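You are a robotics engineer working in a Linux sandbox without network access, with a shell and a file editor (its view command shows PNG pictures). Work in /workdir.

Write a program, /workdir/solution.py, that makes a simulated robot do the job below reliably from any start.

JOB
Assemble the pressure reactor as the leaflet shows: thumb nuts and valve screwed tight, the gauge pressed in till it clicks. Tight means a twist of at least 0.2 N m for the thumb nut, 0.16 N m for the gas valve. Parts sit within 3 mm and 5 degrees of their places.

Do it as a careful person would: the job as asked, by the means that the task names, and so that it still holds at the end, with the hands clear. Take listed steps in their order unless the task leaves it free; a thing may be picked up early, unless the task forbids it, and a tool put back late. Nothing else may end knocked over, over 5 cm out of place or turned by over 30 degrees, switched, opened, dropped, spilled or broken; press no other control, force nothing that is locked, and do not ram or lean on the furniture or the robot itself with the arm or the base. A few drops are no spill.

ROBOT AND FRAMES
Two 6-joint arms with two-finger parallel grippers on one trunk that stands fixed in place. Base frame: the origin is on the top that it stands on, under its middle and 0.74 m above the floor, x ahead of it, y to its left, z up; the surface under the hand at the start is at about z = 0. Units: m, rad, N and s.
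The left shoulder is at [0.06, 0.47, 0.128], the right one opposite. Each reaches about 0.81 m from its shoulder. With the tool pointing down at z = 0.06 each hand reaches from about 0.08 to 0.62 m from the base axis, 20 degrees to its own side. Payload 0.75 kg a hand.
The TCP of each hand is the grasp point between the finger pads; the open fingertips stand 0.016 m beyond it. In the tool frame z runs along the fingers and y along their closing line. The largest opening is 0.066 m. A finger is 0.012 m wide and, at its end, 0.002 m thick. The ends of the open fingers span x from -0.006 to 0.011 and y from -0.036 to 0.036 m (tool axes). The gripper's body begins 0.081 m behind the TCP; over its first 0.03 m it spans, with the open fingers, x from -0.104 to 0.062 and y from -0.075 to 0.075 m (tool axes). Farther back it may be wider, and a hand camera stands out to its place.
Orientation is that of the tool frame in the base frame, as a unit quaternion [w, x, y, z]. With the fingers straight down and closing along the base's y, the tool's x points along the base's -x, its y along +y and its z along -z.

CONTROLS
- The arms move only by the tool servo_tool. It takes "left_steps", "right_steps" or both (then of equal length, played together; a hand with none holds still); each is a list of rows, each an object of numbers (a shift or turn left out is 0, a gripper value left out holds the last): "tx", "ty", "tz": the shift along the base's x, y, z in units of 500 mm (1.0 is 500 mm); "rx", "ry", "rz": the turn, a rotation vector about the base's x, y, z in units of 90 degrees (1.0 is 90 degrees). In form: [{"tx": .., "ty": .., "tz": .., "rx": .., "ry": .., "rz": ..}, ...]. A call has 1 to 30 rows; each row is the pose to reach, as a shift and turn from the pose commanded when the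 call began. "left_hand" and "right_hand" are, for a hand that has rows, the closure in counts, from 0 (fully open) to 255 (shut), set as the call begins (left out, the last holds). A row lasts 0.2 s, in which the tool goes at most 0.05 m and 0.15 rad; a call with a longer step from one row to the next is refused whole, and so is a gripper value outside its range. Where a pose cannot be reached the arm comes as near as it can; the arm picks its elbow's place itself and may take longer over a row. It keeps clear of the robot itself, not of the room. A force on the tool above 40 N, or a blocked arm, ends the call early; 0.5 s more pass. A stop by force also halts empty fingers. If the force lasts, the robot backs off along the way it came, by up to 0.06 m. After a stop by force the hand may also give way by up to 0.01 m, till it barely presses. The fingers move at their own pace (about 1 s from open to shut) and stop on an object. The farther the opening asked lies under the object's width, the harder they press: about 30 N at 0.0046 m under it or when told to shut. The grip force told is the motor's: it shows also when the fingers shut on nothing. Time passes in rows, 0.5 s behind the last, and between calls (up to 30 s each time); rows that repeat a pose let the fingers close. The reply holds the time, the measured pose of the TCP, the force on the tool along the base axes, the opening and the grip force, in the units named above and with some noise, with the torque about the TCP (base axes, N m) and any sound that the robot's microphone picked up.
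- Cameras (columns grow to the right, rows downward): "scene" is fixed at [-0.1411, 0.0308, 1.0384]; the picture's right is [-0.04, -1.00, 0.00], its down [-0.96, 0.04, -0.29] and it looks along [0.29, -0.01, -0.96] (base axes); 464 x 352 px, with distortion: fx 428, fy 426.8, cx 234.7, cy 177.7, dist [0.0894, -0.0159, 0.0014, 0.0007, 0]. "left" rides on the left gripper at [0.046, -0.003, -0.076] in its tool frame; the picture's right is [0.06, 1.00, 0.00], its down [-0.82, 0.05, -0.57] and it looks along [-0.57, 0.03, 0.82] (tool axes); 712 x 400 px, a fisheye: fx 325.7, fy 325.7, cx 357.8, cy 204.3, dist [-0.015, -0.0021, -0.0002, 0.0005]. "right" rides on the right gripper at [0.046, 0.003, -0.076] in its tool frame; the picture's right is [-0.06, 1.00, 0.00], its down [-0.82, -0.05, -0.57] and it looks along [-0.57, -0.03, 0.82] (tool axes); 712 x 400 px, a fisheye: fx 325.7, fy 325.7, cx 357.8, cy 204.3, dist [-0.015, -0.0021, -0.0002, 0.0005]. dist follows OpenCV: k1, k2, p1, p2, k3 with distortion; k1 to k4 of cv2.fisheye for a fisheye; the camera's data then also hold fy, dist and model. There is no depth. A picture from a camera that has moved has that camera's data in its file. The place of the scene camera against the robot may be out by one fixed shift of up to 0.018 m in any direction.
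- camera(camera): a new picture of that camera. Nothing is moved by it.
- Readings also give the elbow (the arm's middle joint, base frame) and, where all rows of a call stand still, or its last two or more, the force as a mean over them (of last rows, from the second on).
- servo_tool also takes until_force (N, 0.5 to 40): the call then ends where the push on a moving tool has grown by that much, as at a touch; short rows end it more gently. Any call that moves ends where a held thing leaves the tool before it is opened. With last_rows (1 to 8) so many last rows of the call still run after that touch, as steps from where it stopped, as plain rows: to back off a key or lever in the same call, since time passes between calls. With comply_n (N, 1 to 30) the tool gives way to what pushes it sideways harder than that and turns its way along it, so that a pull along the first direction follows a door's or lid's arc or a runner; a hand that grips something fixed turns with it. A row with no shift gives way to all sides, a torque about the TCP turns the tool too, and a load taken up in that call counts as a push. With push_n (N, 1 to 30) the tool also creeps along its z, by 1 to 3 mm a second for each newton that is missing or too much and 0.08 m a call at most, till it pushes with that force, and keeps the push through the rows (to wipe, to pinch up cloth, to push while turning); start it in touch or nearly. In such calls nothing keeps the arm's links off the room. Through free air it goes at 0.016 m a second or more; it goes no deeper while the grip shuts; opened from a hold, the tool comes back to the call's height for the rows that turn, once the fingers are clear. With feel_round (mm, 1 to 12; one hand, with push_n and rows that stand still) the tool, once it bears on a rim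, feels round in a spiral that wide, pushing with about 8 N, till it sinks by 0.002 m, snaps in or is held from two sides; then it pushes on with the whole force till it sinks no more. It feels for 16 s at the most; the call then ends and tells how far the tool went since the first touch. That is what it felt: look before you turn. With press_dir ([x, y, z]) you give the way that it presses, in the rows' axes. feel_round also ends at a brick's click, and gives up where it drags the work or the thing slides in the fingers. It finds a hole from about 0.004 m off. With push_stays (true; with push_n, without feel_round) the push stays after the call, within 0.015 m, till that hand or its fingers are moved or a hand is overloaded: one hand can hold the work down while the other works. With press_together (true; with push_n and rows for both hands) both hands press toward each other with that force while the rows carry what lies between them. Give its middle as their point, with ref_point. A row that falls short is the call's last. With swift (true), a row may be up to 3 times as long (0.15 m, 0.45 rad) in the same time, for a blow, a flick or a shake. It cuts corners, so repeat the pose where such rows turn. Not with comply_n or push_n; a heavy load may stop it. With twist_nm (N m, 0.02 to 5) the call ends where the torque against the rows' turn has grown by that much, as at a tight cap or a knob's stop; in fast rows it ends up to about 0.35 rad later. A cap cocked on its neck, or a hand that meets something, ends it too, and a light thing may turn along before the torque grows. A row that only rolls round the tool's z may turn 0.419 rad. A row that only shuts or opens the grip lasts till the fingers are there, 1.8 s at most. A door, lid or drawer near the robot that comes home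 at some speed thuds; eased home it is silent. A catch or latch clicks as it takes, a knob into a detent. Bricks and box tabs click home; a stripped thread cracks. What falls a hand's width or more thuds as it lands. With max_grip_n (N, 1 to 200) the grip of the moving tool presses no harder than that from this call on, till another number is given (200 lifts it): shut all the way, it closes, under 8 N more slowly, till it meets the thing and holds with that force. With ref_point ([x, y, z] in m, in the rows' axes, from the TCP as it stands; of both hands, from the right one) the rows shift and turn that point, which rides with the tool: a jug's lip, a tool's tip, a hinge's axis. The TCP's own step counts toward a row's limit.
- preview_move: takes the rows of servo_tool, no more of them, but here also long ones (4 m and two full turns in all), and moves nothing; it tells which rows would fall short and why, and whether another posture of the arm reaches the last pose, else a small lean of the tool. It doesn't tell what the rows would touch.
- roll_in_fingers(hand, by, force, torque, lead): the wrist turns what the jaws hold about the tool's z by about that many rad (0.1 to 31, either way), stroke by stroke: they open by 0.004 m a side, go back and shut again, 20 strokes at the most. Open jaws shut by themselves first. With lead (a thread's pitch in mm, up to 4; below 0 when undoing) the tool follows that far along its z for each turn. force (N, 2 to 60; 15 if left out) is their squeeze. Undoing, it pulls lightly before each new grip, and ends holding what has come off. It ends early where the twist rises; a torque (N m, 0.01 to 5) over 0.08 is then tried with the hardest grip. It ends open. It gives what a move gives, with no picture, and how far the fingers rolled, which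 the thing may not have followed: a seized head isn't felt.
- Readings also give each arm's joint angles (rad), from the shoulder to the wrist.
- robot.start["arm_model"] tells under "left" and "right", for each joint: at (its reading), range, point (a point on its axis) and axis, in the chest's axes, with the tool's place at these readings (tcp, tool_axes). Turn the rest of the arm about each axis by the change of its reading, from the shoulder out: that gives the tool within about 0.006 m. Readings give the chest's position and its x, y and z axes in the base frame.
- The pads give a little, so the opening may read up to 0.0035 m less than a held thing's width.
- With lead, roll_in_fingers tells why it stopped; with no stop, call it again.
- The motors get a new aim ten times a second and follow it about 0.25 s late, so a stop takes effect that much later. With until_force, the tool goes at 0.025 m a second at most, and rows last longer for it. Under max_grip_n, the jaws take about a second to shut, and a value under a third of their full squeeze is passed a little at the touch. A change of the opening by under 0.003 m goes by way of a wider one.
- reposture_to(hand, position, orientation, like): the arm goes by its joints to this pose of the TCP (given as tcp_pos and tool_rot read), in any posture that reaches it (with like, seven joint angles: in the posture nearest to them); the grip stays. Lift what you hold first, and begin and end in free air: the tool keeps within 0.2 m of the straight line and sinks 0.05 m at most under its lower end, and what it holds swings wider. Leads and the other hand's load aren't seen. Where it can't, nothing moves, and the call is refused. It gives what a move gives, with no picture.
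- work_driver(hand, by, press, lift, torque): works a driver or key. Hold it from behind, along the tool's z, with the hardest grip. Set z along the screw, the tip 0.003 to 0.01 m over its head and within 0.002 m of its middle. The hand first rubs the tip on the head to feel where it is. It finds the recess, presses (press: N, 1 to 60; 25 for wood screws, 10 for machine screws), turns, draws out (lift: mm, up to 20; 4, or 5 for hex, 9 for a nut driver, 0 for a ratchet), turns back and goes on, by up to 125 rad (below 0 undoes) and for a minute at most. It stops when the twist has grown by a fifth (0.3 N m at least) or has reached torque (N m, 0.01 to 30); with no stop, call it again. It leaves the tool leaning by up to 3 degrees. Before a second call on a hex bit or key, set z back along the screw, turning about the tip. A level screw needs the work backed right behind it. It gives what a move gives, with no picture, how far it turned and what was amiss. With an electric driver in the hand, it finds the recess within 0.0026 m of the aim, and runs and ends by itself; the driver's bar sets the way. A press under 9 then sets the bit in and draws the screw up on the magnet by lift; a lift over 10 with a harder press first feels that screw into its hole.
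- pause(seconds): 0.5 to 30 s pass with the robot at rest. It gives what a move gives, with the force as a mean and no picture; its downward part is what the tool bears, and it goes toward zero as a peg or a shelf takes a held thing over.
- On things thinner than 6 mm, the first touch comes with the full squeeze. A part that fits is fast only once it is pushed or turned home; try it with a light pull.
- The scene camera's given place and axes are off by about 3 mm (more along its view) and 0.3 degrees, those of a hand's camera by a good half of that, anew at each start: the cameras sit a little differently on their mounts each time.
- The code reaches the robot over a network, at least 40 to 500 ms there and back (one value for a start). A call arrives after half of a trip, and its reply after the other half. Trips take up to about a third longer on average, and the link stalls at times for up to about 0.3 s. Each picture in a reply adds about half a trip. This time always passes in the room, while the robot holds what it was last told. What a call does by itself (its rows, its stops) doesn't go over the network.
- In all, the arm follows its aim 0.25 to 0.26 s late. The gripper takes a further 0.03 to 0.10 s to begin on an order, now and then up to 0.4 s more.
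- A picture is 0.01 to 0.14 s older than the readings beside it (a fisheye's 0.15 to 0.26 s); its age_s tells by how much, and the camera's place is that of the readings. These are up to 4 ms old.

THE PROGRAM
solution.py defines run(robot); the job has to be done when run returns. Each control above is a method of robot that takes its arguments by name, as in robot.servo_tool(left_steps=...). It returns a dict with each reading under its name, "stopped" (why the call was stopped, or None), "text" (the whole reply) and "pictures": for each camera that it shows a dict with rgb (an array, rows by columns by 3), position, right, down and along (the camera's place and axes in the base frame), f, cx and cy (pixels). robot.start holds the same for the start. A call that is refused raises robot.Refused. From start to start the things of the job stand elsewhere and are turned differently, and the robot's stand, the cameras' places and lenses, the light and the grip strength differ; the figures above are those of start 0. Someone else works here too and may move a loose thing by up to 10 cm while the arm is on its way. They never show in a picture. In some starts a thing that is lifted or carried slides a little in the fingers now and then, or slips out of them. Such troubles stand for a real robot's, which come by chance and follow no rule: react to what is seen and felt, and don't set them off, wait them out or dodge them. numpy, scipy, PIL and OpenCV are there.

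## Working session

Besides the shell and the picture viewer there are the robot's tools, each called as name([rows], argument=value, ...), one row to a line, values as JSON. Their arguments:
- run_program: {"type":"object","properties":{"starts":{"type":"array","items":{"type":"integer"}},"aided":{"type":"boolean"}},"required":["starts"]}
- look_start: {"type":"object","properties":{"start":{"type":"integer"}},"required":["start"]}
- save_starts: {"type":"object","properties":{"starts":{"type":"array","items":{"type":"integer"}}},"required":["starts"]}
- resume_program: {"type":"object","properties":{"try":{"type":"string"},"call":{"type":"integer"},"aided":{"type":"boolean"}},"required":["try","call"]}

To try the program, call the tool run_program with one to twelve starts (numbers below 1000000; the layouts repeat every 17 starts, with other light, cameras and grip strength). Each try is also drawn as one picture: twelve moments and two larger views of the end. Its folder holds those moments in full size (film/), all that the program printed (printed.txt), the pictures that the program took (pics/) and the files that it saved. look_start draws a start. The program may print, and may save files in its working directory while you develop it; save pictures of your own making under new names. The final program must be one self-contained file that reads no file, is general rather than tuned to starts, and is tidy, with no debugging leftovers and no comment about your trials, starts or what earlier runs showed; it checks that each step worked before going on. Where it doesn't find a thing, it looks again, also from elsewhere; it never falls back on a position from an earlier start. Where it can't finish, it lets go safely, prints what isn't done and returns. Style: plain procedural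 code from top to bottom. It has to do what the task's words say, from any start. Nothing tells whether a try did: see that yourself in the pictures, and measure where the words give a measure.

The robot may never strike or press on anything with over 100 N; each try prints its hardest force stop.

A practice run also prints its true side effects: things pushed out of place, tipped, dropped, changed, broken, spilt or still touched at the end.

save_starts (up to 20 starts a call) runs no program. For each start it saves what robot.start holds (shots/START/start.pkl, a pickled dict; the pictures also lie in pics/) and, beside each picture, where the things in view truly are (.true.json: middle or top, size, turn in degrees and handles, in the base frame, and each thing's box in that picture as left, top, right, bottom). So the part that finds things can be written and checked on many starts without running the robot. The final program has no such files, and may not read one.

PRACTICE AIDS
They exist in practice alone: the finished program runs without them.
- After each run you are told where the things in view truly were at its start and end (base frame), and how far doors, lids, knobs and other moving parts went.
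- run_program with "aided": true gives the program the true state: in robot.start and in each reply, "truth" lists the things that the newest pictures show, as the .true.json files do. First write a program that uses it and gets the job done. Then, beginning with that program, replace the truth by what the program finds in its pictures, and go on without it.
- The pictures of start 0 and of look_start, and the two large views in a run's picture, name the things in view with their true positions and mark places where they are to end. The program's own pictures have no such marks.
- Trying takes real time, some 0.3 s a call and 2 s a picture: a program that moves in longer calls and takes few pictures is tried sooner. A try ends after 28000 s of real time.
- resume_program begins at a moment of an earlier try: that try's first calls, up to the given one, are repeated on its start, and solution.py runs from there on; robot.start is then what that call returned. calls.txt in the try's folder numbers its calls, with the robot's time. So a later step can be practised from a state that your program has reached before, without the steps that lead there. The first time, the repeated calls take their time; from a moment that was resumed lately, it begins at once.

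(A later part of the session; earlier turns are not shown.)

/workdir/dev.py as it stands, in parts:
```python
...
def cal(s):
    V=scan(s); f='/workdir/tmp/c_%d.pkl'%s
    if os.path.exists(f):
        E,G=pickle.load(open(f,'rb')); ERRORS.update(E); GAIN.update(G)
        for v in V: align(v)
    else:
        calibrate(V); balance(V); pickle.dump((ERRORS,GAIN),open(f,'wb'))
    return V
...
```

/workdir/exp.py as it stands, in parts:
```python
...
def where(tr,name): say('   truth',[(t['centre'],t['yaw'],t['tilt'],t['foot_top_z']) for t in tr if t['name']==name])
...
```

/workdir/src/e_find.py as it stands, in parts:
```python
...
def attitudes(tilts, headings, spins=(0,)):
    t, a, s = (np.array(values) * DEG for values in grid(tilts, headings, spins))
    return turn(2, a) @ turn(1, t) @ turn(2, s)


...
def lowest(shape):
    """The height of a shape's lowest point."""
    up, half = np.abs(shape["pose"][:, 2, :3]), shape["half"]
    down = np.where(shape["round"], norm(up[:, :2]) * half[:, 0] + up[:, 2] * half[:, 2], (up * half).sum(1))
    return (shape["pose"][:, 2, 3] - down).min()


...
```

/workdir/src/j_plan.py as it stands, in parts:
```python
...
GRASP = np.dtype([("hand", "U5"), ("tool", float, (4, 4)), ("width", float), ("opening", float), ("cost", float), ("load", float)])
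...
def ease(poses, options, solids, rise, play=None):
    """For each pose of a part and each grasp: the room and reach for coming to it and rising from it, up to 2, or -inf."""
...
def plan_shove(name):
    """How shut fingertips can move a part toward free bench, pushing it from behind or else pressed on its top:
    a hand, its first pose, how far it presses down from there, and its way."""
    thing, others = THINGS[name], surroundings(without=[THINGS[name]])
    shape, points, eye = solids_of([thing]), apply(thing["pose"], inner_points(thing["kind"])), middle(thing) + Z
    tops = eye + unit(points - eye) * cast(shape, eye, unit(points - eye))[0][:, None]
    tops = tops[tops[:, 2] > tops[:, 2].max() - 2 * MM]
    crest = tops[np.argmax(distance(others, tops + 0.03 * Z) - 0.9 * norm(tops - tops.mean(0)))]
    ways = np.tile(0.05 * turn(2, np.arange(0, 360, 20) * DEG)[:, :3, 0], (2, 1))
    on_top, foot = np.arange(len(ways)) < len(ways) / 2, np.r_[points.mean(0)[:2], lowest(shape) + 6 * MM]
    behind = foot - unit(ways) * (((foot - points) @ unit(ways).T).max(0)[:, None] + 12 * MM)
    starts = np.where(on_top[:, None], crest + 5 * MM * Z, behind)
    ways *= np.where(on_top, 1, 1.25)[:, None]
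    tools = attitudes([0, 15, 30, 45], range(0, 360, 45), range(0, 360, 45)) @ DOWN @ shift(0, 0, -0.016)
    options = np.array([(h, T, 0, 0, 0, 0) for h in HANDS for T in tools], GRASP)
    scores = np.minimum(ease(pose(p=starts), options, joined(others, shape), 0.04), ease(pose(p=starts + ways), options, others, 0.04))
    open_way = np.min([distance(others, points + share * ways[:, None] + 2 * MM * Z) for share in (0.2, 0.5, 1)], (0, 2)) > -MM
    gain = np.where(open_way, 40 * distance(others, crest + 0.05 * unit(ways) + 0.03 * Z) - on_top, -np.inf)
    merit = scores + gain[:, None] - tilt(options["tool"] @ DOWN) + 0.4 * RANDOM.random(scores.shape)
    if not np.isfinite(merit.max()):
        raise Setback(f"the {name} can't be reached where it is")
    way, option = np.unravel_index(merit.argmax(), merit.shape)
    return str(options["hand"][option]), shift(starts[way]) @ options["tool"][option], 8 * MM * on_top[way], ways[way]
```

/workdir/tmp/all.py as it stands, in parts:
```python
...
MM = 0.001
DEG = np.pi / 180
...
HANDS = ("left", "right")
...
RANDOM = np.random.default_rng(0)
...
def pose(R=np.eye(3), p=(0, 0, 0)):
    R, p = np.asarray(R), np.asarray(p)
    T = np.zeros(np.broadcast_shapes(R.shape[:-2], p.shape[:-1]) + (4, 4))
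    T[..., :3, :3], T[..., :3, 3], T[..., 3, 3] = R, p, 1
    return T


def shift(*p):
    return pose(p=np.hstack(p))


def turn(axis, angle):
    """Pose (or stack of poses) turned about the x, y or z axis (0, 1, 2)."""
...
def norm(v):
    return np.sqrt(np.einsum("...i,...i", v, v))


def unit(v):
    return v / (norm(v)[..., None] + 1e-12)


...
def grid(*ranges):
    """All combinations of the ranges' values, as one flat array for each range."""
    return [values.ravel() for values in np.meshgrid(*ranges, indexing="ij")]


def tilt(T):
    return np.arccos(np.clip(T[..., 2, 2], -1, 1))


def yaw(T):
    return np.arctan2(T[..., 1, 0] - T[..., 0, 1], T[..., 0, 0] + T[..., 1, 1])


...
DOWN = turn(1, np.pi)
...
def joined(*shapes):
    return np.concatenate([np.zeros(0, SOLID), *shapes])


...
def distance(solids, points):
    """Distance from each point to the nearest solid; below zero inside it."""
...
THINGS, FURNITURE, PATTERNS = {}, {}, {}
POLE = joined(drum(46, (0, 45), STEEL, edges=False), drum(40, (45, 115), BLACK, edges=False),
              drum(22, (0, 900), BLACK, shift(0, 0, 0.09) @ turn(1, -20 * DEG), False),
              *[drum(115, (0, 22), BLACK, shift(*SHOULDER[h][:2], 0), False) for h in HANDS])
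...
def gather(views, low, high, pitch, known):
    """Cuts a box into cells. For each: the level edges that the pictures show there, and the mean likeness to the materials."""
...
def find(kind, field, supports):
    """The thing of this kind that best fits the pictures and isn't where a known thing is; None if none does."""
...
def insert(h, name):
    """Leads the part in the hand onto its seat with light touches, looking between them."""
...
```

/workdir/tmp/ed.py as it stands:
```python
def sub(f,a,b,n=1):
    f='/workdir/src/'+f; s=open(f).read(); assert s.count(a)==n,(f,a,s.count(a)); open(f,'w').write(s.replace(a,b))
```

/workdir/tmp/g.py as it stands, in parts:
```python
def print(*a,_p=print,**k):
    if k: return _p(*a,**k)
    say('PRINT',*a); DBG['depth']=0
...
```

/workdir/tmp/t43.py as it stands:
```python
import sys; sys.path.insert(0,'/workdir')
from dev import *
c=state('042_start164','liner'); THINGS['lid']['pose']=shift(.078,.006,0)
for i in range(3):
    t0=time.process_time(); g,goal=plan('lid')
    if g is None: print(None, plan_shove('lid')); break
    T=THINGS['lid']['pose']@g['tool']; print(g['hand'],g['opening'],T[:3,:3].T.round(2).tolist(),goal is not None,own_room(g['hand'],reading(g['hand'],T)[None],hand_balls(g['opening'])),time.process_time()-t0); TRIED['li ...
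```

```bash
cd /workdir && cat tmp/t4.py; (time python3 tmp/t4.py 102 103 104 105 106 107 108 109 > tmp/o1.txt 2>&1) 2> /dev/null & (cd /workdir; python3 tmp/t4.py 110 111 112 113 114 115 116 117 118 > tmp/o2.txt 2>&1); wait; cat tmp/o1.txt tmp/o2.txt | cut -c1-220
```

```text
import sys; sys.path.insert(0,'/workdir')
from dev import *
for s in map(int,sys.argv[1:]):
    V=cal(s); t0=time.process_time(); TL=truthlist(V); o=[]; take_stock(V)
    pickle.dump((THINGS,FURNITURE,STATE['level']),open('/workdir/tmp/w_%d.pkl'%s,'wb'))
    off=np.r_[THINGS['reactor']['pose'][:2,3]-REACT[s%17],0]
    for n in PARTS:
        k=kind_of(n); tr=[u for u in TL if NAME[u['name']]==k]; t=THINGS.get(n)
        if t is None: o.append('NO '+k); continue
        if not tr: o.append('??'+k); continue
        c=centre(t)-off; u=min(tr,key=lambda u:norm(u['centre']-c)); e=norm(u['centre']-c)*1e3; dt=tilt(t['pose'])/DEG-u['tilt']
        o.append('%s%s %d/%d %.2f'%('**' if e>8 or abs(dt)>8 else '',k[:3],e,dt,t['match']))
    print(s,'lev %.1f'%(STATE['level']*1e3),' | '.join(o),'cpu %.0f'%(time.process_time()-t0),flush=True)
102 lev -2.3 hea 5/0 0.62 | gas 4/2 0.73 | lin 4/0 0.75 | lid 5/1 0.80 | nut 1/0 0.69 | nut 3/1 0.72 | nut 3/0 0.77 | nut 3/0 0.59 | val 2/0 0.71 | gau 4/-2 0.64 cpu 74
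103 lev -0.7 hea 3/0 0.66 | gas 4/1 0.73 | lin 3/0 0.83 | lid 3/0 0.72 | nut 0/1 0.84 | nut 0/1 0.87 | nut 2/0 0.84 | nut 3/0 0.79 | val 1/1 0.70 | gau 1/1 0.80 cpu 60
104 lev -0.0 hea 2/0 0.68 | gas 2/2 0.79 | lin 2/1 0.82 | lid 2/0 0.75 | nut 0/1 0.89 | nut 1/0 0.91 | nut 0/1 0.77 | nut 1/1 0.87 | val 3/0 0.75 | gau 1/1 0.73 cpu 68
Traceback (most recent call last):
  File "/workdir/tmp/t4.py", line 4, in <module>
    V=cal(s); t0=time.process_time(); TL=truthlist(V); o=[]; take_stock(V)
                                                             ~~~~~~~~~~^^^
  File "/workdir/tmp/all.py", line 1223, in take_stock
    raise Setback(f"the {kind} wasn't found")
dev.Setback: the leaflet wasn't found
110 lev -0.1 hea 1/0 0.67 | gas 2/1 0.78 | lin 2/0 0.86 | lid 3/0 0.69 | nut 2/0 0.80 | nut 3/0 0.82 | nut 2/-1 0.79 | nut 4/0 0.76 | val 4/0 0.72 | gau 5/1 0.78 cpu 69
111 lev -0.2 hea 0/0 0.70 | gas 0/1 0.80 | lin 0/0 0.86 | lid 2/1 0.70 | nut 0/0 0.88 | nut 1/0 0.87 | nut 2/0 0.87 | nut 1/-1 0.73 | val 1/0 0.65 | gau 0/0 0.82 cpu 65
112 lev -0.9 hea 3/0 0.61 | gas 3/2 0.68 | lin 1/0 0.71 | lid 6/0 0.70 | nut 2/0 0.86 | nut 4/0 0.80 | nut 2/1 0.68 | nut 1/1 0.66 | val 1/0 0.67 | gau 4/1 0.73 cpu 69
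113 lev 0.6 hea 1/0 0.75 | gas 1/0 0.83 | lin 1/0 0.83 | lid 1/0 0.75 | nut 2/0 0.83 | nut 1/0 0.71 | nut 2/0 0.72 | nut 1/0 0.61 | val 2/0 0.70 | gau 2/1 0.71 cpu 62
114 lev 1.1 hea 2/0 0.64 | gas 3/0 0.73 | lin 1/0 0.73 | lid 2/0 0.64 | nut 1/0 0.83 | nut 4/0 0.78 | nut 3/0 0.79 | nut 1/0 0.71 | val 3/0 0.68 | gau 1/1 0.68 cpu 70
115 lev 0.2 hea 2/0 0.70 | gas 2/1 0.82 | lin 2/0 0.86 | lid 4/0 0.84 | nut 0/0 0.77 | nut 0/0 0.81 | nut 2/0 0.79 | nut 1/0 0.85 | val 4/0 0.76 | gau 1/0 0.82 cpu 68
116 lev -1.2 hea 3/0 0.63 | gas 3/1 0.63 | lin 4/0 0.74 | lid 4/0 0.73 | nut 2/0 0.88 | nut 3/0 0.87 | nut 5/0 0.88 | nut 3/0 0.73 | val 4/1 0.71 | gau 6/1 0.66 cpu 68
117 lev 2.8 hea 3/0 0.68 | gas 2/2 0.78 | lin 3/1 0.85 | lid 3/0 0.75 | nut 2/1 0.82 | nut 4/0 0.78 | nut 3/1 0.72 | nut 4/-1 0.76 | val 5/0 0.67 | gau 3/-1 0.63 cpu 75
118 lev 0.9 hea 1/0 0.69 | gas 1/1 0.82 | lin 2/0 0.80 | lid 2/1 0.69 | nut 2/1 0.89 | nut 1/0 0.85 | nut 1/0 0.79 | nut 1/0 0.68 | val 2/0 0.70 | gau 2/-1 0.70 cpu 62
```

```bash
cd /workdir && python3 - <<'E'
import sys; sys.path.insert(0,'/workdir/tmp')
from ed import sub
sub('j_plan.py','''    ways = np.tile(0.05 * turn(2, np.arange(0, 360, 20) * DEG)[:, :3, 0], (2, 1))
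    on_top, foot = np.arange(len(ways)) < len(ways) / 2, np.r_[points.mean(0)[:2], lowest(shape) + 6 * MM]
    behind = foot - unit(ways) * (((foot - points) @ unit(ways).T).max(0)[:, None] + 12 * MM)
    starts = np.where(on_top[:, None], crest + 5 * MM * Z, behind)
    ways *= np.where(on_top, 1, 1.25)[:, None]
    tools = attitudes([0, 15, 30, 45], range(0, 360, 45), range(0, 360, 45)) @ DOWN @ shift(0, 0, -0.016)
    options = np.array([(h, T, 0, 0, 0, 0) for h in HANDS for T in tools], GRASP)
    scores = np.minimum(ease(pose(p=starts), options, joined(others, shape), 0.04), ease(pose(p=starts + ways), options, others, 0.04))
    open_way = np.min([distance(others, points + share * ways[:, None] + 2 * MM * Z) for share in (0.2, 0.5, 1)], (0, 2)) > -MM
    gain = np.where(open_way, 40 * distance(others, crest + 0.05 * unit(ways) + 0.03 * Z) - on_top, -np.inf)
    merit = scores + gain[:, None] - tilt(options["tool"] @ DOWN) + 0.4 * RANDOM.random(scores.shape)
''','''    on_top, far, heading = grid([1, 0], [0.025, 0.05], np.arange(0, 360, 30) * DEG)
    ahead, foot = turn(2, heading)[:, :3, 0], np.r_[points.mean(0)[:2], lowest(shape) + 6 * MM]
    behind = foot - ahead * (((foot - points) @ ahead.T).max(0)[:, None] + 12 * MM)
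    starts, moves = np.where(on_top[:, None], crest + 5 * MM * Z, behind), far[:, None] * ahead
    ways = moves + 12 * MM * (1 - on_top[:, None]) * ahead
    tools = attitudes([0, 15, 30, 45], range(0, 360, 30), range(0, 360, 45)) @ DOWN @ shift(0, 0, -0.016)
    options = np.array([(h, T, 0, 0, 0, 0) for h in HANDS for T in tools], GRASP)
    scores = np.minimum(ease(pose(p=starts), options, joined(others, shape), 0.04), ease(pose(p=starts + ways), options, others, 0.04))
    open_way = np.min([distance(others, points + share * moves[:, None] + 2 * MM * Z) for share in (0.2, 0.5, 1)], (0, 2)) > -MM
    gain = np.where(open_way, 40 * distance(others, crest + moves + 0.03 * Z) - on_top, -np.inf)
    merit = scores + gain[:, None] - tilt(options["tool"] @ DOWN) + 0.4 * RANDOM.random(scores.shape)
''')
E
time python3 tmp/t43.py; cat src/e_find.py; sed -n 1,200p src/d_fit.py
```

```text
None ('left', array([[ 0.92,  0.31, -0.25,  0.08],
       [ 0.18, -0.88, -0.43,  0.02],
       [-0.35,  0.35, -0.87,  0.03],
       [ 0.  ,  0.  ,  0.  ,  1.  ]]), np.float64(0.008), array([0.03, 0.04, 0.  ]))


# ---------------------------------------------------------------- finding things

THINGS, FURNITURE, PATTERNS = {}, {}, {}
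POLE = joined(drum(46, (0, 45), STEEL, edges=False), drum(40, (45, 115), BLACK, edges=False),
              drum(22, (0, 900), BLACK, shift(0, 0, 0.09) @ turn(1, -20 * DEG), False),
              *[drum(115, (0, 22), BLACK, shift(*SHOULDER[h][:2], 0), False) for h in HANDS])


def attitudes(tilts, headings, spins=(0,)):
    t, a, s = (np.array(values) * DEG for values in grid(tilts, headings, spins))
    return turn(2, a) @ turn(1, t) @ turn(2, s)


ROUND = range(0, 360, 24)
ANY_WAY = np.vstack([attitudes([0], range(0, 360, 15)), attitudes([55, 70, 90, 108, 125], ROUND, range(0, 360, 30))])
ATTITUDES = {
    "reactor": attitudes([0], range(-40, 50, 10)), "leaflet": attitudes([0], range(-12, 13, 4)),
    "board": attitudes([0], range(-90, 90, 5)),
    "head": np.vstack([attitudes([0], range(0, 90, 10)), attitudes([15], range(0, 360, 45), (0, 30, 60))]),
    "liner": np.vstack([attitudes([0], [0]), attitudes([90], range(0, 360, 15))]),
    "lid": np.vstack([attitudes([0, 180], [0]), attitudes([25, 155], range(0, 360, 45))]),
    "gasket": np.vstack([attitudes([0], [0]), attitudes([15, 35], range(0, 360, 45))]),
    "nut": np.vstack([attitudes([0, 180], [0]), attitudes([78, 95], ROUND)]), "valve": ANY_WAY, "gauge": ANY_WAY,
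}


def marks_in(view, blur):
    """For each pixel: its likeness to the materials, and the edges near it as a tensor."""
    rgb = balanced(view["hand"], cv2.GaussianBlur(view["rgb"].astype(np.float32), None, 0.8))
    u, v = (cv2.Sobel(np.sqrt(rgb + 8), -1, *order) / 4 for order in ((1, 0), (0, 1)))
    tensor = np.stack([(u * u).sum(-1), (u * v).sum(-1), (v * v).sum(-1)], -1)
    tensor /= tensor[..., :1] + tensor[..., 2:] + 0.5
    return [cv2.GaussianBlur(maps, None, blur) for maps in (likeness(rgb)[..., WHITE:], tensor * max(1, 0.7 * blur))]


def depths_in(view, solids):
    """How far the view is free of the solids and the robot, at every fourth pixel."""
    h, camera = view["hand"], view["pose"]
    pixels = np.stack(np.meshgrid(*[np.arange(0, size, 4.0) for size in LENS[h]["size"]]), -1)
    directions = rays(h, pixels).reshape(-1, 3) @ camera[:3, :3].T
    depth = cast(joined(solids, robot_in(view)), camera[:3, 3], directions)[0].reshape(pixels.shape[:2])
    return cv2.erode((depth.clip(max=0.6) * in_frame(h, pixels)).astype(np.float32), np.ones((3, 3)))


def gather(views, low, high, pitch, known):
    """Cuts a box into cells. For each: the level edges that the pictures show there, and the mean likeness to the materials."""
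    x, y, z = (np.arange(a, b, pitch) for a, b in zip(low, high))
    sums = np.zeros((len(z), len(x) * len(y), 9), np.float32)
    layer = np.transpose(grid(x, y, [0.0])).astype(np.float32)
    for view in views:
        h, camera = view["hand"], view["pose"].astype(np.float32)
        (materials, edges), free = marks_in(view, 0.35 * pitch * LENS[h]["f"] / max(camera[2, 3], 0.15)), depths_in(view, known)
        for height, total in zip(z, sums):
            points = layer + np.float32(height * Z)
            pixels = project(h, camera, points)
            seen = np.flatnonzero(norm(points - camera[:3, 3]) < sample(free, pixels / 4))
            (a, b), (c, d) = (rate.reshape(-1, 2)[seen].T for rate in np.gradient(pixels.reshape(len(x), len(y), 2), axis=(0, 1)))
            uu, uv, vv = sample(edges, pixels[seen]).T
            xx, yy = uu * a * a + 2 * uv * a * b + vv * b * b, uu * c * c + 2 * uv * c * d + vv * d * d
            xy, strength = uu * a * c + uv * (a * d + b * c) + vv * b * d, (uu + vv) / (xx + yy + 1e-9)
            total[seen] += np.c_[(yy - xx) * strength, -2 * xy * strength, sample(materials, pixels[seen]), np.ones_like(uu)]
    cells = (sums[..., :8] / (sums[..., 8:] + 0.7)).reshape(len(z), len(x), len(y), 8)
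    dark = known[known["colour"] == BLACK]
    open_bench = np.min([distance(dark, layer + height * Z) for height in (0.03, 0.09)], 0) > 0.025
    return dict(low=np.array(low), pitch=pitch, cells=cells, views=views, open=open_bench.reshape(len(x), len(y)))


def lowest(shape):
    """The height of a shape's lowest point."""
    up, half = np.abs(shape["pose"][:, 2, :3]), shape["half"]
    down = np.where(shape["round"], norm(up[:, :2]) * half[:, 0] + up[:, 2] * half[:, 2], (up * half).sum(1))
    return (shape["pose"][:, 2, 3] - down).min()


def resting(kind, T):
    """The pose at which a thing in an attitude rests on the origin."""
    return shift(*-(T @ SHAPES[kind]["pose"][0])[:2, 3], -lowest(placed(SHAPES[kind], T))) @ T


def inner_points(kind):
    """Points spread through the solids of a kind of thing."""
    random = np.random.default_rng(0)
    spread = [(solid, apply(solid["pose"][0], random.uniform(-0.95, 0.95, (200, 3)) * solid["half"][0])) for solid in SHAPES[kind][:, None]]
    return np.vstack([points[distance(solid, points) < 0][:24] for solid, points in spread])


def patterns(kind):
    """For each attitude of a resting thing: its pose, and the points, channels and weights that tell it in the cells."""
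    if kind not in PATTERNS:
        shape, inner, PATTERNS[kind] = SHAPES[kind], inner_points(kind), []
        above, aslant = 2 * Z, apply(turn(2, np.arange(3) * 120 * DEG), np.array([[1.0, 0, 1.7]]))[:, 0]
        for T in ATTITUDES[kind]:
            T = resting(kind, T)
            solids = placed(shape, T)
            edge, tangents = outline(solids, above, norm(shape["half"][0]) / 12)
            level = (tangents[:, 0] + 1j * tangents[:, 1]) ** 2
            shown = (cast(solids, above, unit(edge - above))[0] > norm(edge - above) - 2 * MM) & (np.abs(level) > 0.6)
            edge, level = edge[shown], level[shown] / shown.sum()
            thirds = [apply(T, inner[k::3]) for k in range(3)]
            colours = np.hstack([solids["colour"][cast(solids, eye, unit(part - eye))[1]] for eye, part in zip(aslant, thirds)])
            telling = np.where(colours == STEEL, 0.2, 1)
            PATTERNS[kind].append((T, np.vstack([edge, edge, *thirds]), np.r_[np.repeat([0, 1], len(edge)), np.maximum(colours, WHITE)],
                                   np.r_[level.real, level.imag, 0.6 * telling / telling.sum()]))
    return PATTERNS[kind]


def guesses(kind, field, supports):
    """Poses on the supports at which a kind of thing may rest, with their scores, best first."""
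    cells, pitch = field["cells"], field["pitch"]
    cue = cv2.blur(cells[..., max(SHAPES[kind]["colour"][0], WHITE)].max(0), (2, 2))
    if kind in ("gasket", "gauge"):
        cue = 4 * cv2.blur(cue * field["open"], (13, 13))
    if kind == "gauge":
        cue += 8 * cv2.blur(cells[:6, ..., BLACK].mean(0), (13, 13)) * cv2.blur(field["open"] * 1.0, (9, 9))
        cue *= 0.3 + cv2.dilate(cells[..., BRASS].max(0) * field["open"], np.ones((25, 25)))
    spots = np.argwhere(cue > 0.25)
    spots = spots[np.argsort(-cue[tuple(spots.T)])[:400000 // len(ATTITUDES[kind])]]
    found, starts = [], (spots @ cells.strides[1:3])[:, None] // 4
    for T, points, channels, weights in patterns(kind) if len(spots) else []:
        for support in supports:
            steps = np.round((points + Z * (support - field["low"][2])) / pitch).astype(int)[:, [2, 0, 1]]
            use = (steps[:, 0] >= 0) & (steps[:, 0] < len(cells))
            scores = cells.take(starts + (steps @ cells.strides[:3] // 4 + channels)[use], mode="clip") @ weights[use]
            for _ in range(6):
                best = scores.argmax()
                found.append((scores[best], np.r_[field["low"][:2] + spots[best] * pitch, support], T))
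                scores[np.abs(spots - spots[best]).max(1) * pitch < 0.02] = -1
    return ((score, shift(spot) @ T) for score, spot, T in sorted(found, key=lambda guess: -guess[0]))


def nearest_views(thing, views, count):
    """The pictures that show a thing best."""
    points, others = apply(thing["pose"], inner_points(thing["kind"])[::3]), [t for t in THINGS.values() if t is not thing]
    shown = [sight(view, points, joined(solids_of(others), robot_in(view)))[1].mean() / norm(view["pose"][:3, 3] - points[0])
             for view in views]
    return [views[k] for k in np.argsort(shown)[::-1][:count] if shown[k] > 0]


def resting_doubt(T, shifts=5 * MM):
    """A thing that stands on its foot or its head can't lean."""
    lean = 0.015 if abs(T[2, 2]) > 0.995 else 0.15
    return [lean, lean, 0.2, shifts, shifts, 0.6 * shifts]


def find(kind, field, supports):
    """The thing of this kind that best fits the pictures and isn't where a known thing is; None if none does."""
    known, points = joined(POLE, solids_of(THINGS.values())), inner_points(kind)
    blurs = [6, 4, 3, 2, 1.5, 1.5] if field["pitch"] > 5 * MM else [3, 2.5, 2, 1.5, 1.2, 1.2]
    tried, rivals = [], []
    for score, T in guesses(kind, field, supports):
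        enough = any(rival["match"] > 0.56 and (len(tried) >= 6 or score < 0.7 * rival["score"]) for rival in rivals)
        if enough or len(tried) == 20 or score < 0.25:
            break
        new = all(norm(apply(T, points) - other).mean() > 0.4 * norm(points.std(0)) for other in tried)
        if new and (distance(known, apply(T, points)) < -MM).mean() < 0.15:
            tried.append(apply(T, points))
            thing = dict(body(kind, T, resting_doubt(T, 1.3 * field["pitch"])), score=score)
            fit([thing], nearest_views(thing, field["views"], 6), blurs, THINGS.values())
            if thing["match"] > 0.48 and (distance(known, apply(thing["pose"], points)) < -2 * MM).mean() < 0.15:
                rivals.append(thing)
    most = max([thing["shown"] for thing in rivals], default=1)
    return max(rivals, key=lambda thing: (thing["match"] - 0.35) * (thing["shown"] / most) ** 0.5 + 0.7 * thing["score"], default=None)


# ---------------------------------------------------------------- fitting shapes to pictures

BENCH_COLOUR = np.array([112, 124, 128])
GAIN = {h: np.ones(3) for h in HANDS}
AROUND = 6 * MM * np.vstack([np.zeros(3), -np.eye(3), np.eye(3)])


def balance(views):
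    """Sets each camera's gains so that the bench looks the same in all light."""
    grid = np.stack(np.meshgrid(np.arange(0.06, 0.36, 0.01), np.arange(-0.4, 0.4, 0.01), [0.0]), -1).reshape(-1, 3)
    for h in HANDS:
        colours = np.vstack([sample(view["rgb"], pixels[seen]) for view in views if view["hand"] == h
                             for pixels, seen in [sight(view, grid, robot_in(view))]])
        GAIN[h] = (BENCH_COLOUR / np.median(colours, 0)).astype(np.float32)


def sight(view, points, solids):
    """Where points lie in the picture, and whether they show there."""
    eye = view["pose"][:3, 3]
    pixels = project(view["hand"], view["pose"], points)
    seen = in_frame(view["hand"], pixels)
    seen[seen] = cast(solids, eye, unit(points[seen] - eye))[0] > norm(points[seen] - eye) - 0.4 * MM
    return pixels, seen


def ramp(value, low, high):
    return np.clip((value - low) / (high - low), 0, 1)


def balanced(h, rgb):
    """A camera's colours in neutral light; overexposed ones stay white."""
    return rgb * (GAIN[h] + ramp(rgb.min(-1, keepdims=True), 200, 235) * (GAIN[h].mean() - GAIN[h]))


def likeness(rgb):
    """How well balanced pixel colours pass for each of the materials."""
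    r, g, b = np.moveaxis(np.log(rgb + 6), -1, 0)
    red = ramp(r - g, 0.3, 0.5) * ramp(r - b, 0.25, 0.5) * ramp(g - b - 0.8 * (r - g), 0.1, -0.2)
    brass = ramp(g - b, 0.15, 0.4) * ramp(r - g, -0.15, -0.03) * (1 - red)
    green = ramp(g - r, 0.25, 0.45) * ramp(g - b, 0.12, 0.35)
    blue = ramp(b - r, 0.25, 0.45) * (1 - green)
    plain = 1 - np.maximum(np.maximum(red, brass), green)
    black = ramp(g, 4.5, 4.1) * plain * (1 - blue)
    white = ramp(b - r, 0.12, 0.075) * ramp(g, 4.0, 4.5) * plain
    return np.stack([plain * (1 - 0.7 * black), 0.3 + 0.7 * plain, white, black, brass, red, green, blue], -1)


def contour(view, shape, scene, spacing=0.011):
    """The edge points of a shape that show in a picture, with the materials on their two sides."""
    h, camera = view["hand"], view["pose"]
    points, tangents = outline(shape, camera[:3, 3], spacing)
    pixels, seen = sight(view, points, scene)
    points, pixels = points[seen], pixels[seen]
    along = unit(project(h, camera, points + 1e-5 * tangents[seen]) - pixels)
    beside = pixels[:, None] + np.array([[-1.5], [1.5]]) * (along[:, None, ::-1] * [-1, 1])
    met = cast(scene, camera[:3, 3], rays(h, beside).reshape(-1, 3) @ camera[:3, :3].T)[1].reshape(-1, 2)
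    sides = np.append(scene["colour"], BENCH)[met]
    keep = (sides != BLACK).any(1)
    return points[keep], tangents[seen][keep], sides[keep], np.where(met[:, 0] == met[:, 1], 0.4, 1)[keep]


def seek_edges(view, points, tangents, sides, blur):
    """For each contour point: its normal in the picture, the pixels to the best edge along it, and how good that is."""
    h, camera = view["hand"], view["pose"]
    pixels = project(h, camera, points)
    along = unit(project(h, camera, points + 1e-5 * tangents) - pixels)
    normal = along[:, ::-1] * [-1, 1]
    step = 0.5 if blur < 2 else 1.0
    k, reach = int(1 / step), np.ceil(2.2 * blur) + 2
    s = np.arange(-reach, reach + 0.1, step)
    strips = pixels[:, None, None] + s[:, None, None] * normal[:, None, None] + [[-1], [1]] * along[:, None, None]
    rgb = balanced(h, sample(view["rgb"], strips).mean(2))
    level = np.sqrt(rgb + 8)
    slope = norm(level[:, 3 * k:-k] - level[:, k:-3 * k])
    like, n = likeness(rgb), np.arange(len(points))
    before, after = like[n, :, sides[:, 0]], like[n, :, sides[:, 1]]
    change = (before[:, :-4 * k] - before[:, 4 * k:]) + (after[:, 4 * k:] - after[:, :-4 * k])
    fitting = (0.3 + 0.7 * before[:, :-4 * k] * after[:, 4 * k:]) * np.clip(1 + 0.5 * change, 0.3, 1.3)
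    peak = (slope[:, 1:-1] >= slope[:, 2:]) & (slope[:, 1:-1] > slope[:, :-2])
    s = s[2 * k + 1:-2 * k - 1]
    merit = peak * (slope ** 2 / (slope ** 2 + 0.5) * fitting)[:, 1:-1] * np.exp(-0.5 * (s / blur) ** 2)
    best = merit.argmax(1)
    a, b, c = (slope[n, best + d] for d in range(3))
    return normal, s[best] + step * np.clip(0.5 * (a - c) / (a - 2 * b + c - 1e-9), -0.5, 0.5), np.minimum(merit[n, best], 1)


def body(kind, T, doubt=None):
    """A thing at a pose; doubt (turns, then shifts, along base axes) frees it for fitting."""
    return dict(kind=kind, pose=T, doubt=doubt)


def solids_of(things):
    return joined(*[placed(SHAPES[thing["kind"]], thing["pose"]) for thing in things])


def middle(thing):
    return (thing["pose"] @ SHAPES[thing["kind"]]["pose"][0])[:3, 3]


def nudged(T, x, centre):
    return shift(centre) @ twist(x) @ shift(-centre) @ T


def pose_in(view, thing):
    """Where a thing was when a picture was taken: what a hand holds drifts with it."""
    return view["drift"] @ thing["pose"] if "drift" in view and "grasp" in thing else thing["pose"]


def fit(things, views, blurs, others=()):
    """Moves the things, and the cameras that are in doubt, till the contours lie on the pictures' edges."""
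    items = [*things, *views]
    prior = np.concatenate([np.array(item.get("doubt") or [1e-7] * 6) ** -2 for item in items])
    moved = np.zeros(len(prior))
    for turn_number, blur in enumerate(blurs):
        centres = [middle(thing) for thing in things] + [view["pose"][:3, 3] for view in views]
        if turn_number % 2 == 0:
            scene, contours = solids_of(others), []
            for v, view in enumerate(views):
                seen = [body(thing["kind"], pose_in(view, thing)) for thing in things]
                solids = joined(solids_of(seen), scene, robot_in(view))
                for t, thing in enumerate(seen):
                    points, tangents, sides, weight = contour(view, solids_of([thing]), solids)
                    if len(points):
                        contours.append((t, v, apply(inverse(thing["pose"]), points), tangents @ thing["pose"][:3, :3], sides, weight))
        H, g, score = np.diag(prior), -prior * moved, np.zeros((len(things), len(views), 2))
        for t, v, points, tangents, sides, weight in contours:
            T, view, c = pose_in(views[v], things[t]), views[v], len(things) + v
            points = apply(T, points)
            reach = blur * max(1, 0.22 / norm(points.mean(0) - centres[c]))
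            normal, offset, merit = seek_edges(view, points, tangents @ T[:3, :3].T, sides, reach)
            pixels = project(view["hand"], view["pose"], points[:, None] + 1e-6 * np.eye(4, 3, -1))
            rate = ((pixels[:, 1:] - pixels[:, :1]) * normal[:, None]).sum(-1) * 1e6
            J = np.c_[np.cross(points - centres[t], rate), rate, np.cross(rate, points - centres[c]), -rate]
            where = np.r_[6 * t:6 * t + 6, 6 * c:6 * c + 6]
            weighted = J.T * (merit * weight / (0.5 + 0.25 * reach) ** 2)
            H[np.ix_(where, where)] += weighted @ J
            g[where] += weighted @ offset
            score[t, v] = merit @ weight, weight.sum()
        x = np.linalg.solve(H, g)
        moved += x
        for item, step, centre in zip(items, x.reshape(-1, 6), centres):
            if item.get("kind") in ROUND_KINDS:
                step[:3] -= item["pose"][:3, 2] * (item["pose"][:3, 2] @ step[:3])
            item["pose"] = nudged(item["pose"], step, centre)
    spread = np.sqrt(np.diag(np.linalg.inv(H))).reshape(-1, 6)
    for thing, tally, error in zip(things, score, spread):
        thing.update(match=tally[:, 0].sum() / (tally[:, 1].sum() + 3), shown=tally[:, 1].sum(), error=error, tally=tally)


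def fit_widely(thing, views, blurs, others, offsets=AROUND):
    """Fits a thing; while it matches poorly also from shifted guesses, of which a clearly better one is kept."""
    best, cameras = None, views
    for offset in offsets:
        trial = dict(thing, pose=shift(offset) @ thing["pose"])
        moved = [dict(view, pose=shift(offset * bool(view.get("doubt"))) @ view["pose"]) for view in views]
        fit([trial], moved, blurs, others)
        if best is None or trial["match"] > best["match"] + 0.04:
            best, cameras = trial, moved
        if best["match"] > 0.63:
            break
    for item, fitted in zip([thing, *views], [best, *cameras]):
        item.update(fitted)
real	0m39.504s
user	0m47.539s
sys	0m3.756s
```

```bash
cd /workdir && cat src/c_camera.py; grep -n "leaflet" -A3 src/b_shapes.py
```

```text
# ---------------------------------------------------------------- cameras and calibration

# For each arm: joint offsets, sag under its own weight, turn and shift of the camera on its mount.
DOUBT = np.r_[np.array([2, 1, 1, 4, 3, 4, 0.15, 0.15, 0.15, 0.2, 0.2, 0.2]) * DEG, [1.5 * MM] * 3]
ERRORS = {h: np.zeros(15) for h in HANDS}
MOUNT, LENS = {}, {}


def bent(h, q, errors=None):
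    """True joint angles for readings."""
    errors = ERRORS[h] if errors is None else errors
    return q + errors[:6] + weight_torque(h, q) * np.r_[0, errors[6:8], 0, errors[8], 0]


def camera_mount(h, errors=None):
    return MOUNT[h] @ twist((ERRORS[h] if errors is None else errors)[9:])


def camera_pose(h, q, errors=None):
    return forward(h, bent(h, q, errors)) @ camera_mount(h, errors)


def project(h, camera, points):
    lens, p = LENS[h], (points - camera[:3, 3]) @ camera[:3, :3]
    r = np.hypot(p[..., 0], p[..., 1]) + 1e-12
    angle = np.arctan2(r, p[..., 2])
    square, (k1, k2, k3, k4) = np.minimum(angle, 1.6) ** 2, map(float, lens["dist"])
    scale = angle * (1 + square * (k1 + square * (k2 + square * (k3 + square * k4)))) / r
    return np.stack([p[..., 0] * scale * lens["f"] + lens["cx"], p[..., 1] * scale * lens["fy"] + lens["cy"]], -1)


def rays(h, pixels):
    """Directions, in the camera's axes, in which pixels look."""
    lens = LENS[h]
    p = (pixels - [lens["cx"], lens["cy"]]) / [lens["f"], lens["fy"]]
    angle = r = norm(p) + 1e-12
    for _ in range(3):
        angle = r / np.polyval([*lens["dist"][::-1], 1], angle ** 2)
    return np.concatenate([p * (np.sin(angle) / r)[..., None], np.cos(angle)[..., None]], -1)


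def in_frame(h, pixels, margin=3):
    lens = LENS[h]
    inside = ((pixels > margin) & (pixels < np.array(lens["size"]) - 1 - margin)).all(-1)
    return inside & (norm(pixels - [lens["cx"], lens["cy"]]) < 1.05 * lens["f"] - margin)


def sample(image, pixels):
    flat = pixels.reshape(-1, 2).astype(np.float32)
    padded = np.vstack([flat, np.zeros((1024 - len(flat) % 1024, 2), np.float32)]).reshape(-1, 1024, 2)
    values = cv2.remap(image, padded, None, cv2.INTER_LINEAR, borderMode=cv2.BORDER_REPLICATE)
    return values.reshape(-1, *image.shape[2:])[:len(flat)].reshape(pixels.shape[:-1] + image.shape[2:]).astype(np.float32)


def robot_in(view):
    """The solids of both arms as they stood when the picture was taken."""
    h, shapes = view["hand"], []
    for side in HANDS:
        q = bent(side, view["q"][side])
        tool = view["pose"] @ inverse(camera_mount(h)) if side == h else forward(side, q)
        shapes += [placed(hand_shape(view["opening"][side]), tool), arm_shape(side, q)]
    return joined(*shapes)


def features(view):
    """Directions and descriptors of the picture's marks that are not on the robot."""
    h, camera = view["hand"], view["pose"]
    grey = cv2.cvtColor(view["rgb"], cv2.COLOR_RGB2GRAY)
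    marks, descriptors = cv2.SIFT_create(1200, contrastThreshold=0.015).detectAndCompute(grey, None)
    if len(marks) < 8:
        return np.zeros((0, 3)), np.zeros((0, 128), np.float32)
    pixels = cv2.KeyPoint_convert(marks).astype(float) - 0.25
    around = rays(h, pixels[:, None] + [[0, 0], [9, 0], [-9, 0], [0, 9], [0, -9]])
    hidden = cast(robot_in(view), camera[:3, 3], around.reshape(-1, 3) @ camera[:3, :3].T)[1].reshape(-1, 5).max(1) >= 0
    keep = ~hidden & in_frame(h, pixels, 6)
    return around[keep, 0], np.sqrt(descriptors / descriptors.sum(1, keepdims=True))[keep]


def matches(views):
    """Marks that two pictures share: the pictures' numbers and the two directions."""
    found, pairs = [features(view) for view in views], []
    for i, (a, first) in enumerate(found):
        for j, (b, second) in enumerate(found[:i]):
            if min(len(a), len(b)) < 8:
                continue
            likeness = first @ second.T
            best = likeness.argmax(1)
            top = 1 - np.partition(likeness, -2, 1)[:, -2:]
            good = np.flatnonzero((top[:, 1] < 0.6 * top[:, 0]) & (likeness.argmax(0)[best] == np.arange(len(a))))
            good = good[np.argsort(top[good, 1] / top[good, 0])[:80]]
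            pairs.append(np.c_[np.full(len(good), i), np.full(len(good), j), a[good], b[best[good]]])
    return np.vstack(pairs)


def calibrate(views):
    """Finds the arms' errors at which the rays to shared marks meet. Gives the number of marks that agree."""
    pairs = matches(views)
    i, j = pairs[:, :2].T.astype(int)
    hands = np.array([view["hand"] for view in views])
    q = np.array([view["q"][view["hand"]] for view in views])

    def misses(x):
        T = np.zeros((len(views), 4, 4))
        for h, errors in zip(HANDS, x.reshape(2, -1) * DOUBT):
            T[hands == h] = camera_pose(h, q[hands == h], errors)
        a, b = np.einsum("nij,nj->ni", T[i, :3, :3], pairs[:, 2:5]), np.einsum("nij,nj->ni", T[j, :3, :3], pairs[:, 5:])
        base = T[i, :3, 3] - T[j, :3, 3]
        across = np.cross(a, base)
        return (across * b).sum(1) / np.sqrt((across ** 2 + np.cross(b, base) ** 2).sum(1) + 1e-5) * LENS["left"]["f"]

    x = np.concatenate([ERRORS[h] / DOUBT for h in HANDS])
    for scale in (30, 20, 14, 10, 7, 5, 3, 2, 1.4, 1, 0.7, 0.5, 0.5, 0.5):
        miss = misses(x)
        J = np.stack([misses(x + 1e-4 * step) - miss for step in np.eye(len(x))], 1) / 1e-4
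        weight = 1 / (1 + (miss / scale) ** 2) ** 2 / (2 * scale) ** 2
        x = x - np.linalg.solve((J.T * weight) @ J + np.eye(len(x)), (J.T * weight) @ miss + x)
    ERRORS.update(zip(HANDS, x.reshape(2, -1) * DOUBT))
    for view in views:
        view["pose"] = camera_pose(view["hand"], view["q"][view["hand"]])
    return int((np.abs(misses(x)) < 1).sum())
51:    "leaflet": block((0, 3), (-210, 210), (0, 297), WHITE, turn(1, 27 * DEG)),
52-}
53-ROUND_KINDS = ("liner", "lid", "gasket", "nut")
54-MASS = dict(head=0.7, valve=0.12, liner=0.08, gauge=0.08)
```

```bash
cd /workdir && cat > tmp/t46.py <<'E'
import sys; sys.path.insert(0,'/workdir')
from dev import *
import dev
G=dev.__dict__
f0=G['fit']
def fit2(things,views,blurs,others=()):
    p0=things[0]['pose'].copy(); f0(things,views,blurs,others); t=things[0]
    if t['kind']=='leaflet': L.append('%s y%.0f s%.2f>%s y%.0f m%.2f n%d'%((p0[:3,3]*1e3).round(),yaw(p0)/DEG,t['score'],(t['pose'][:3,3]*1e3).round(),yaw(t['pose'])/DEG,t['match'],t['shown']))
G['fit']=fit2
for s in map(int,sys.argv[1:]):
    V=cal(s); THINGS.clear(); L=[]
    field = gather(V, (0.1, -0.6, 0), (0.7, 0.4, 0.125), 8 * MM, POLE)
    THINGS['reactor']=find('reactor',field,[0]); t=find('leaflet',field,[0])
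    print(s,'reactor',(THINGS['reactor']['pose'][:3,3]*1e3).round(),round(THINGS['reactor']['match'],2),t and ((t['pose'][:3,3]*1e3).round(),round(t['match'],2)),len(L))
    if t is None or t['match']<.55: print('\n'.join(L))
E
(python3 tmp/t46.py 102 103 104 105 106 107 108 109 119 > tmp/o1.txt 2>&1) & (python3 tmp/t46.py 110 111 112 113 114 115 116 117 118 122 > tmp/o2.txt 2>&1); wait; cat tmp/o1.txt tmp/o2.txt | cut -c1-220; grep -h "find leaflet" runs/042*/log.txt runs/041*/log.txt | cut -c1-120
```

```text
102 reactor [233. -55.  -4.] 0.66 (array([ 376., -203.,    2.]), np.float64(0.82)) 3
103 reactor [292.  -9.  -0.] 0.71 (array([416., -14.,   5.]), np.float64(0.62)) 3
104 reactor [288.  88.   0.] 0.68 (array([427., -33.,   6.]), np.float64(0.88)) 3
105 reactor [332. -63.   0.] 0.73 None 3
[ 487. -200.    1.] y0 s0.41>[ 484. -196.    4.] y-1 m0.44 n358
[ 487. -120.    1.] y0 s0.40>[ 488. -124.    2.] y-4 m0.48 n369
[ 497. -242.    1.] y-12 s0.27>[ 497. -245.   -0.] y-13 m0.32 n318
106 reactor [285.  91.  -1.] 0.64 (array([426.,   7.,   5.]), np.float64(0.72)) 2
107 reactor [284. -10.  -1.] 0.68 (array([436., -92.,   5.]), np.float64(0.88)) 3
108 reactor [233. -60.  -1.] 0.63 (array([ 384., -140.,    6.]), np.float64(0.9)) 3
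109 reactor [285. -61.   2.] 0.71 (array([ 438., -140.,    9.]), np.float64(0.91)) 3
119 reactor [233. -55.   2.] 0.66 (array([ 375., -195.,    4.]), np.float64(0.75)) 4
110 reactor [291. -13.  -0.] 0.68 (array([431., -24.,   4.]), np.float64(0.74)) 2
111 reactor [292.  -8.   1.] 0.63 (array([445., -82.,   6.]), np.float64(0.79)) 3
112 reactor [283. -62.  -1.] 0.62 (array([ 436., -142.,    5.]), np.float64(0.9)) 3
113 reactor [235.  39.   0.] 0.68 (array([377., -40.,   5.]), np.float64(0.74)) 3
114 reactor [239. -11.   2.] 0.63 (array([390., -92.,   7.]), np.float64(0.84)) 5
115 reactor [338. -55.   1.] 0.66 (array([ 496., -184.,   -1.]), np.float64(0.65)) 3
116 reactor [236. -60.  -0.] 0.7 (array([ 387., -136.,    5.]), np.float64(0.79)) 2
117 reactor [328. -10.   3.] 0.66 (array([ 452., -149.,   11.]), np.float64(0.91)) 5
118 reactor [233.  -9.   2.] 0.62 (array([386., -89.,   9.]), np.float64(0.97)) 3
122 reactor [332. -63.  -0.] 0.73 (array([ 484., -144.,    6.]), np.float64(0.85)) 4
46 t100 c20 find leaflet (array([ 511.9, -138.8,  137.4]), 2, 0.93) 
46 t87 c18 find leaflet (array([501.7, -32.7, 136.5]), 2, 0.97) 
46 t87 c20 find leaflet (array([ 509.5, -144.3,  134.2]), 2, 0.92) 
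46 t87 c19 find leaflet (array([453.7, -35.6, 130.6]), 4, 0.73) 
46 t87 c18 find leaflet (array([462.5, -90.4, 132.6]), 3, 0.92) 
46 t102 c21 find leaflet (array([ 566.6, -134.5,  136.7]), 2, 0.88) 
46 t92 c19 find leaflet (array([ 461.8, -134. ,  132.9]), 3, 0.81) 
46 t97 c19 find leaflet (array([ 529.2, -189.9,  126.8]), 3, 0.69) 
46 t108 c19 find leaflet (array([463.1, -78.4, 132.6]), 4, 0.79) 
46 t94 c22 find leaflet (array([ 451.6, -190.8,  130.7]), 4, 0.75) 
46 t89 c22 find leaflet (array([501.8, -27.8, 134.1]), 3, 0.83) 
46 t91 c22 find leaflet (array([ 459.7, -139.7,  134.9]), 3, 0.94) 
46 t93 c20 find leaflet (array([500.6, -31.9, 136.2]), 2, 0.96) 
46 t92 c19 find leaflet (array([519. , -82.4, 134.3]), 3, 0.76) 
46 t101 c20 find leaflet (array([451.4, -45.1, 132.6]), 3, 0.92) 
46 t102 c20 find leaflet (array([462.1, -92.4, 135.1]), 3, 0.97) 
46 t92 c19 find leaflet (array([ 462.1, -133.9,  132.1]), 3, 0.79) 
46 t86 c21 find leaflet (array([ 533. , -202.1,  126.4]), 4, 0.7) 
46 t94 c20 find leaflet (array([463.8, -78.3, 129.6]), 5, 0.81) 
46 t88 c21 find leaflet (array([ 450.1, -201.5,  129.2]), 4, 0.87) 
46 t101 c19 find leaflet (array([488.5, -18.8, 135.1]), 2, 0.96) 
46 t92 c20 find leaflet (array([ 556. , -143.2,  134.5]), 2, 0.91) 
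46 t98 c20 find leaflet (array([509.4, -86.8, 134.6]), 3, 0.74) 
46 t96 c22 find leaflet (array([ 458.6, -138.2,  135.4]), 3, 0.92) 
```

```bash
cd /workdir && python3 - <<'E'
import sys; sys.path.insert(0,'/workdir/tmp')
from ed import sub
sub('e_find.py','''mean() > 0.4 * norm(points.std(0)) for other''','''mean() > min(0.4 * norm(points.std(0)), 0.02) for other''')
E
(python3 tmp/t46.py 102 103 104 105 106 107 108 109 119 > tmp/o1.txt 2>&1) & (python3 tmp/t46.py 110 111 112 113 114 115 116 117 118 122 > tmp/o2.txt 2>&1); wait; cat tmp/o1.txt tmp/o2.txt | cut -c1-220
```

```text
102 reactor [233. -55.  -4.] 0.66 (array([ 376., -203.,    2.]), np.float64(0.82)) 6
103 reactor [292.  -9.  -0.] 0.71 (array([416., -14.,   5.]), np.float64(0.62)) 6
104 reactor [288.  88.   0.] 0.68 (array([427., -33.,   6.]), np.float64(0.88)) 6
105 reactor [332. -63.   0.] 0.73 (array([ 483., -145.,    6.]), np.float64(0.89)) 6
106 reactor [285.  91.  -1.] 0.64 (array([426.,   7.,   5.]), np.float64(0.72)) 6
107 reactor [284. -10.  -1.] 0.68 (array([436., -92.,   5.]), np.float64(0.88)) 6
108 reactor [233. -60.  -1.] 0.63 (array([ 384., -140.,    6.]), np.float64(0.9)) 6
109 reactor [285. -61.   2.] 0.71 (array([ 438., -140.,    9.]), np.float64(0.91)) 6
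119 reactor [233. -55.   2.] 0.66 (array([ 376., -202.,    4.]), np.float64(0.88)) 6
110 reactor [291. -13.  -0.] 0.68 (array([431., -24.,   4.]), np.float64(0.74)) 6
111 reactor [292.  -8.   1.] 0.63 (array([445., -89.,   7.]), np.float64(0.93)) 6
112 reactor [283. -62.  -1.] 0.62 (array([ 436., -142.,    5.]), np.float64(0.9)) 6
113 reactor [235.  39.   0.] 0.68 (array([377., -51.,   7.]), np.float64(0.78)) 6
114 reactor [239. -11.   2.] 0.63 (array([390., -92.,   7.]), np.float64(0.84)) 6
115 reactor [338. -55.   1.] 0.66 (array([ 492., -133.,    7.]), np.float64(0.89)) 6
116 reactor [236. -60.  -0.] 0.7 (array([ 387., -136.,    5.]), np.float64(0.79)) 6
117 reactor [328. -10.   3.] 0.66 (array([ 452., -149.,   11.]), np.float64(0.91)) 6
118 reactor [233.  -9.   2.] 0.62 (array([386., -89.,   9.]), np.float64(0.97)) 6
122 reactor [332. -63.  -0.] 0.73 (array([ 484., -144.,    6.]), np.float64(0.85)) 6
```

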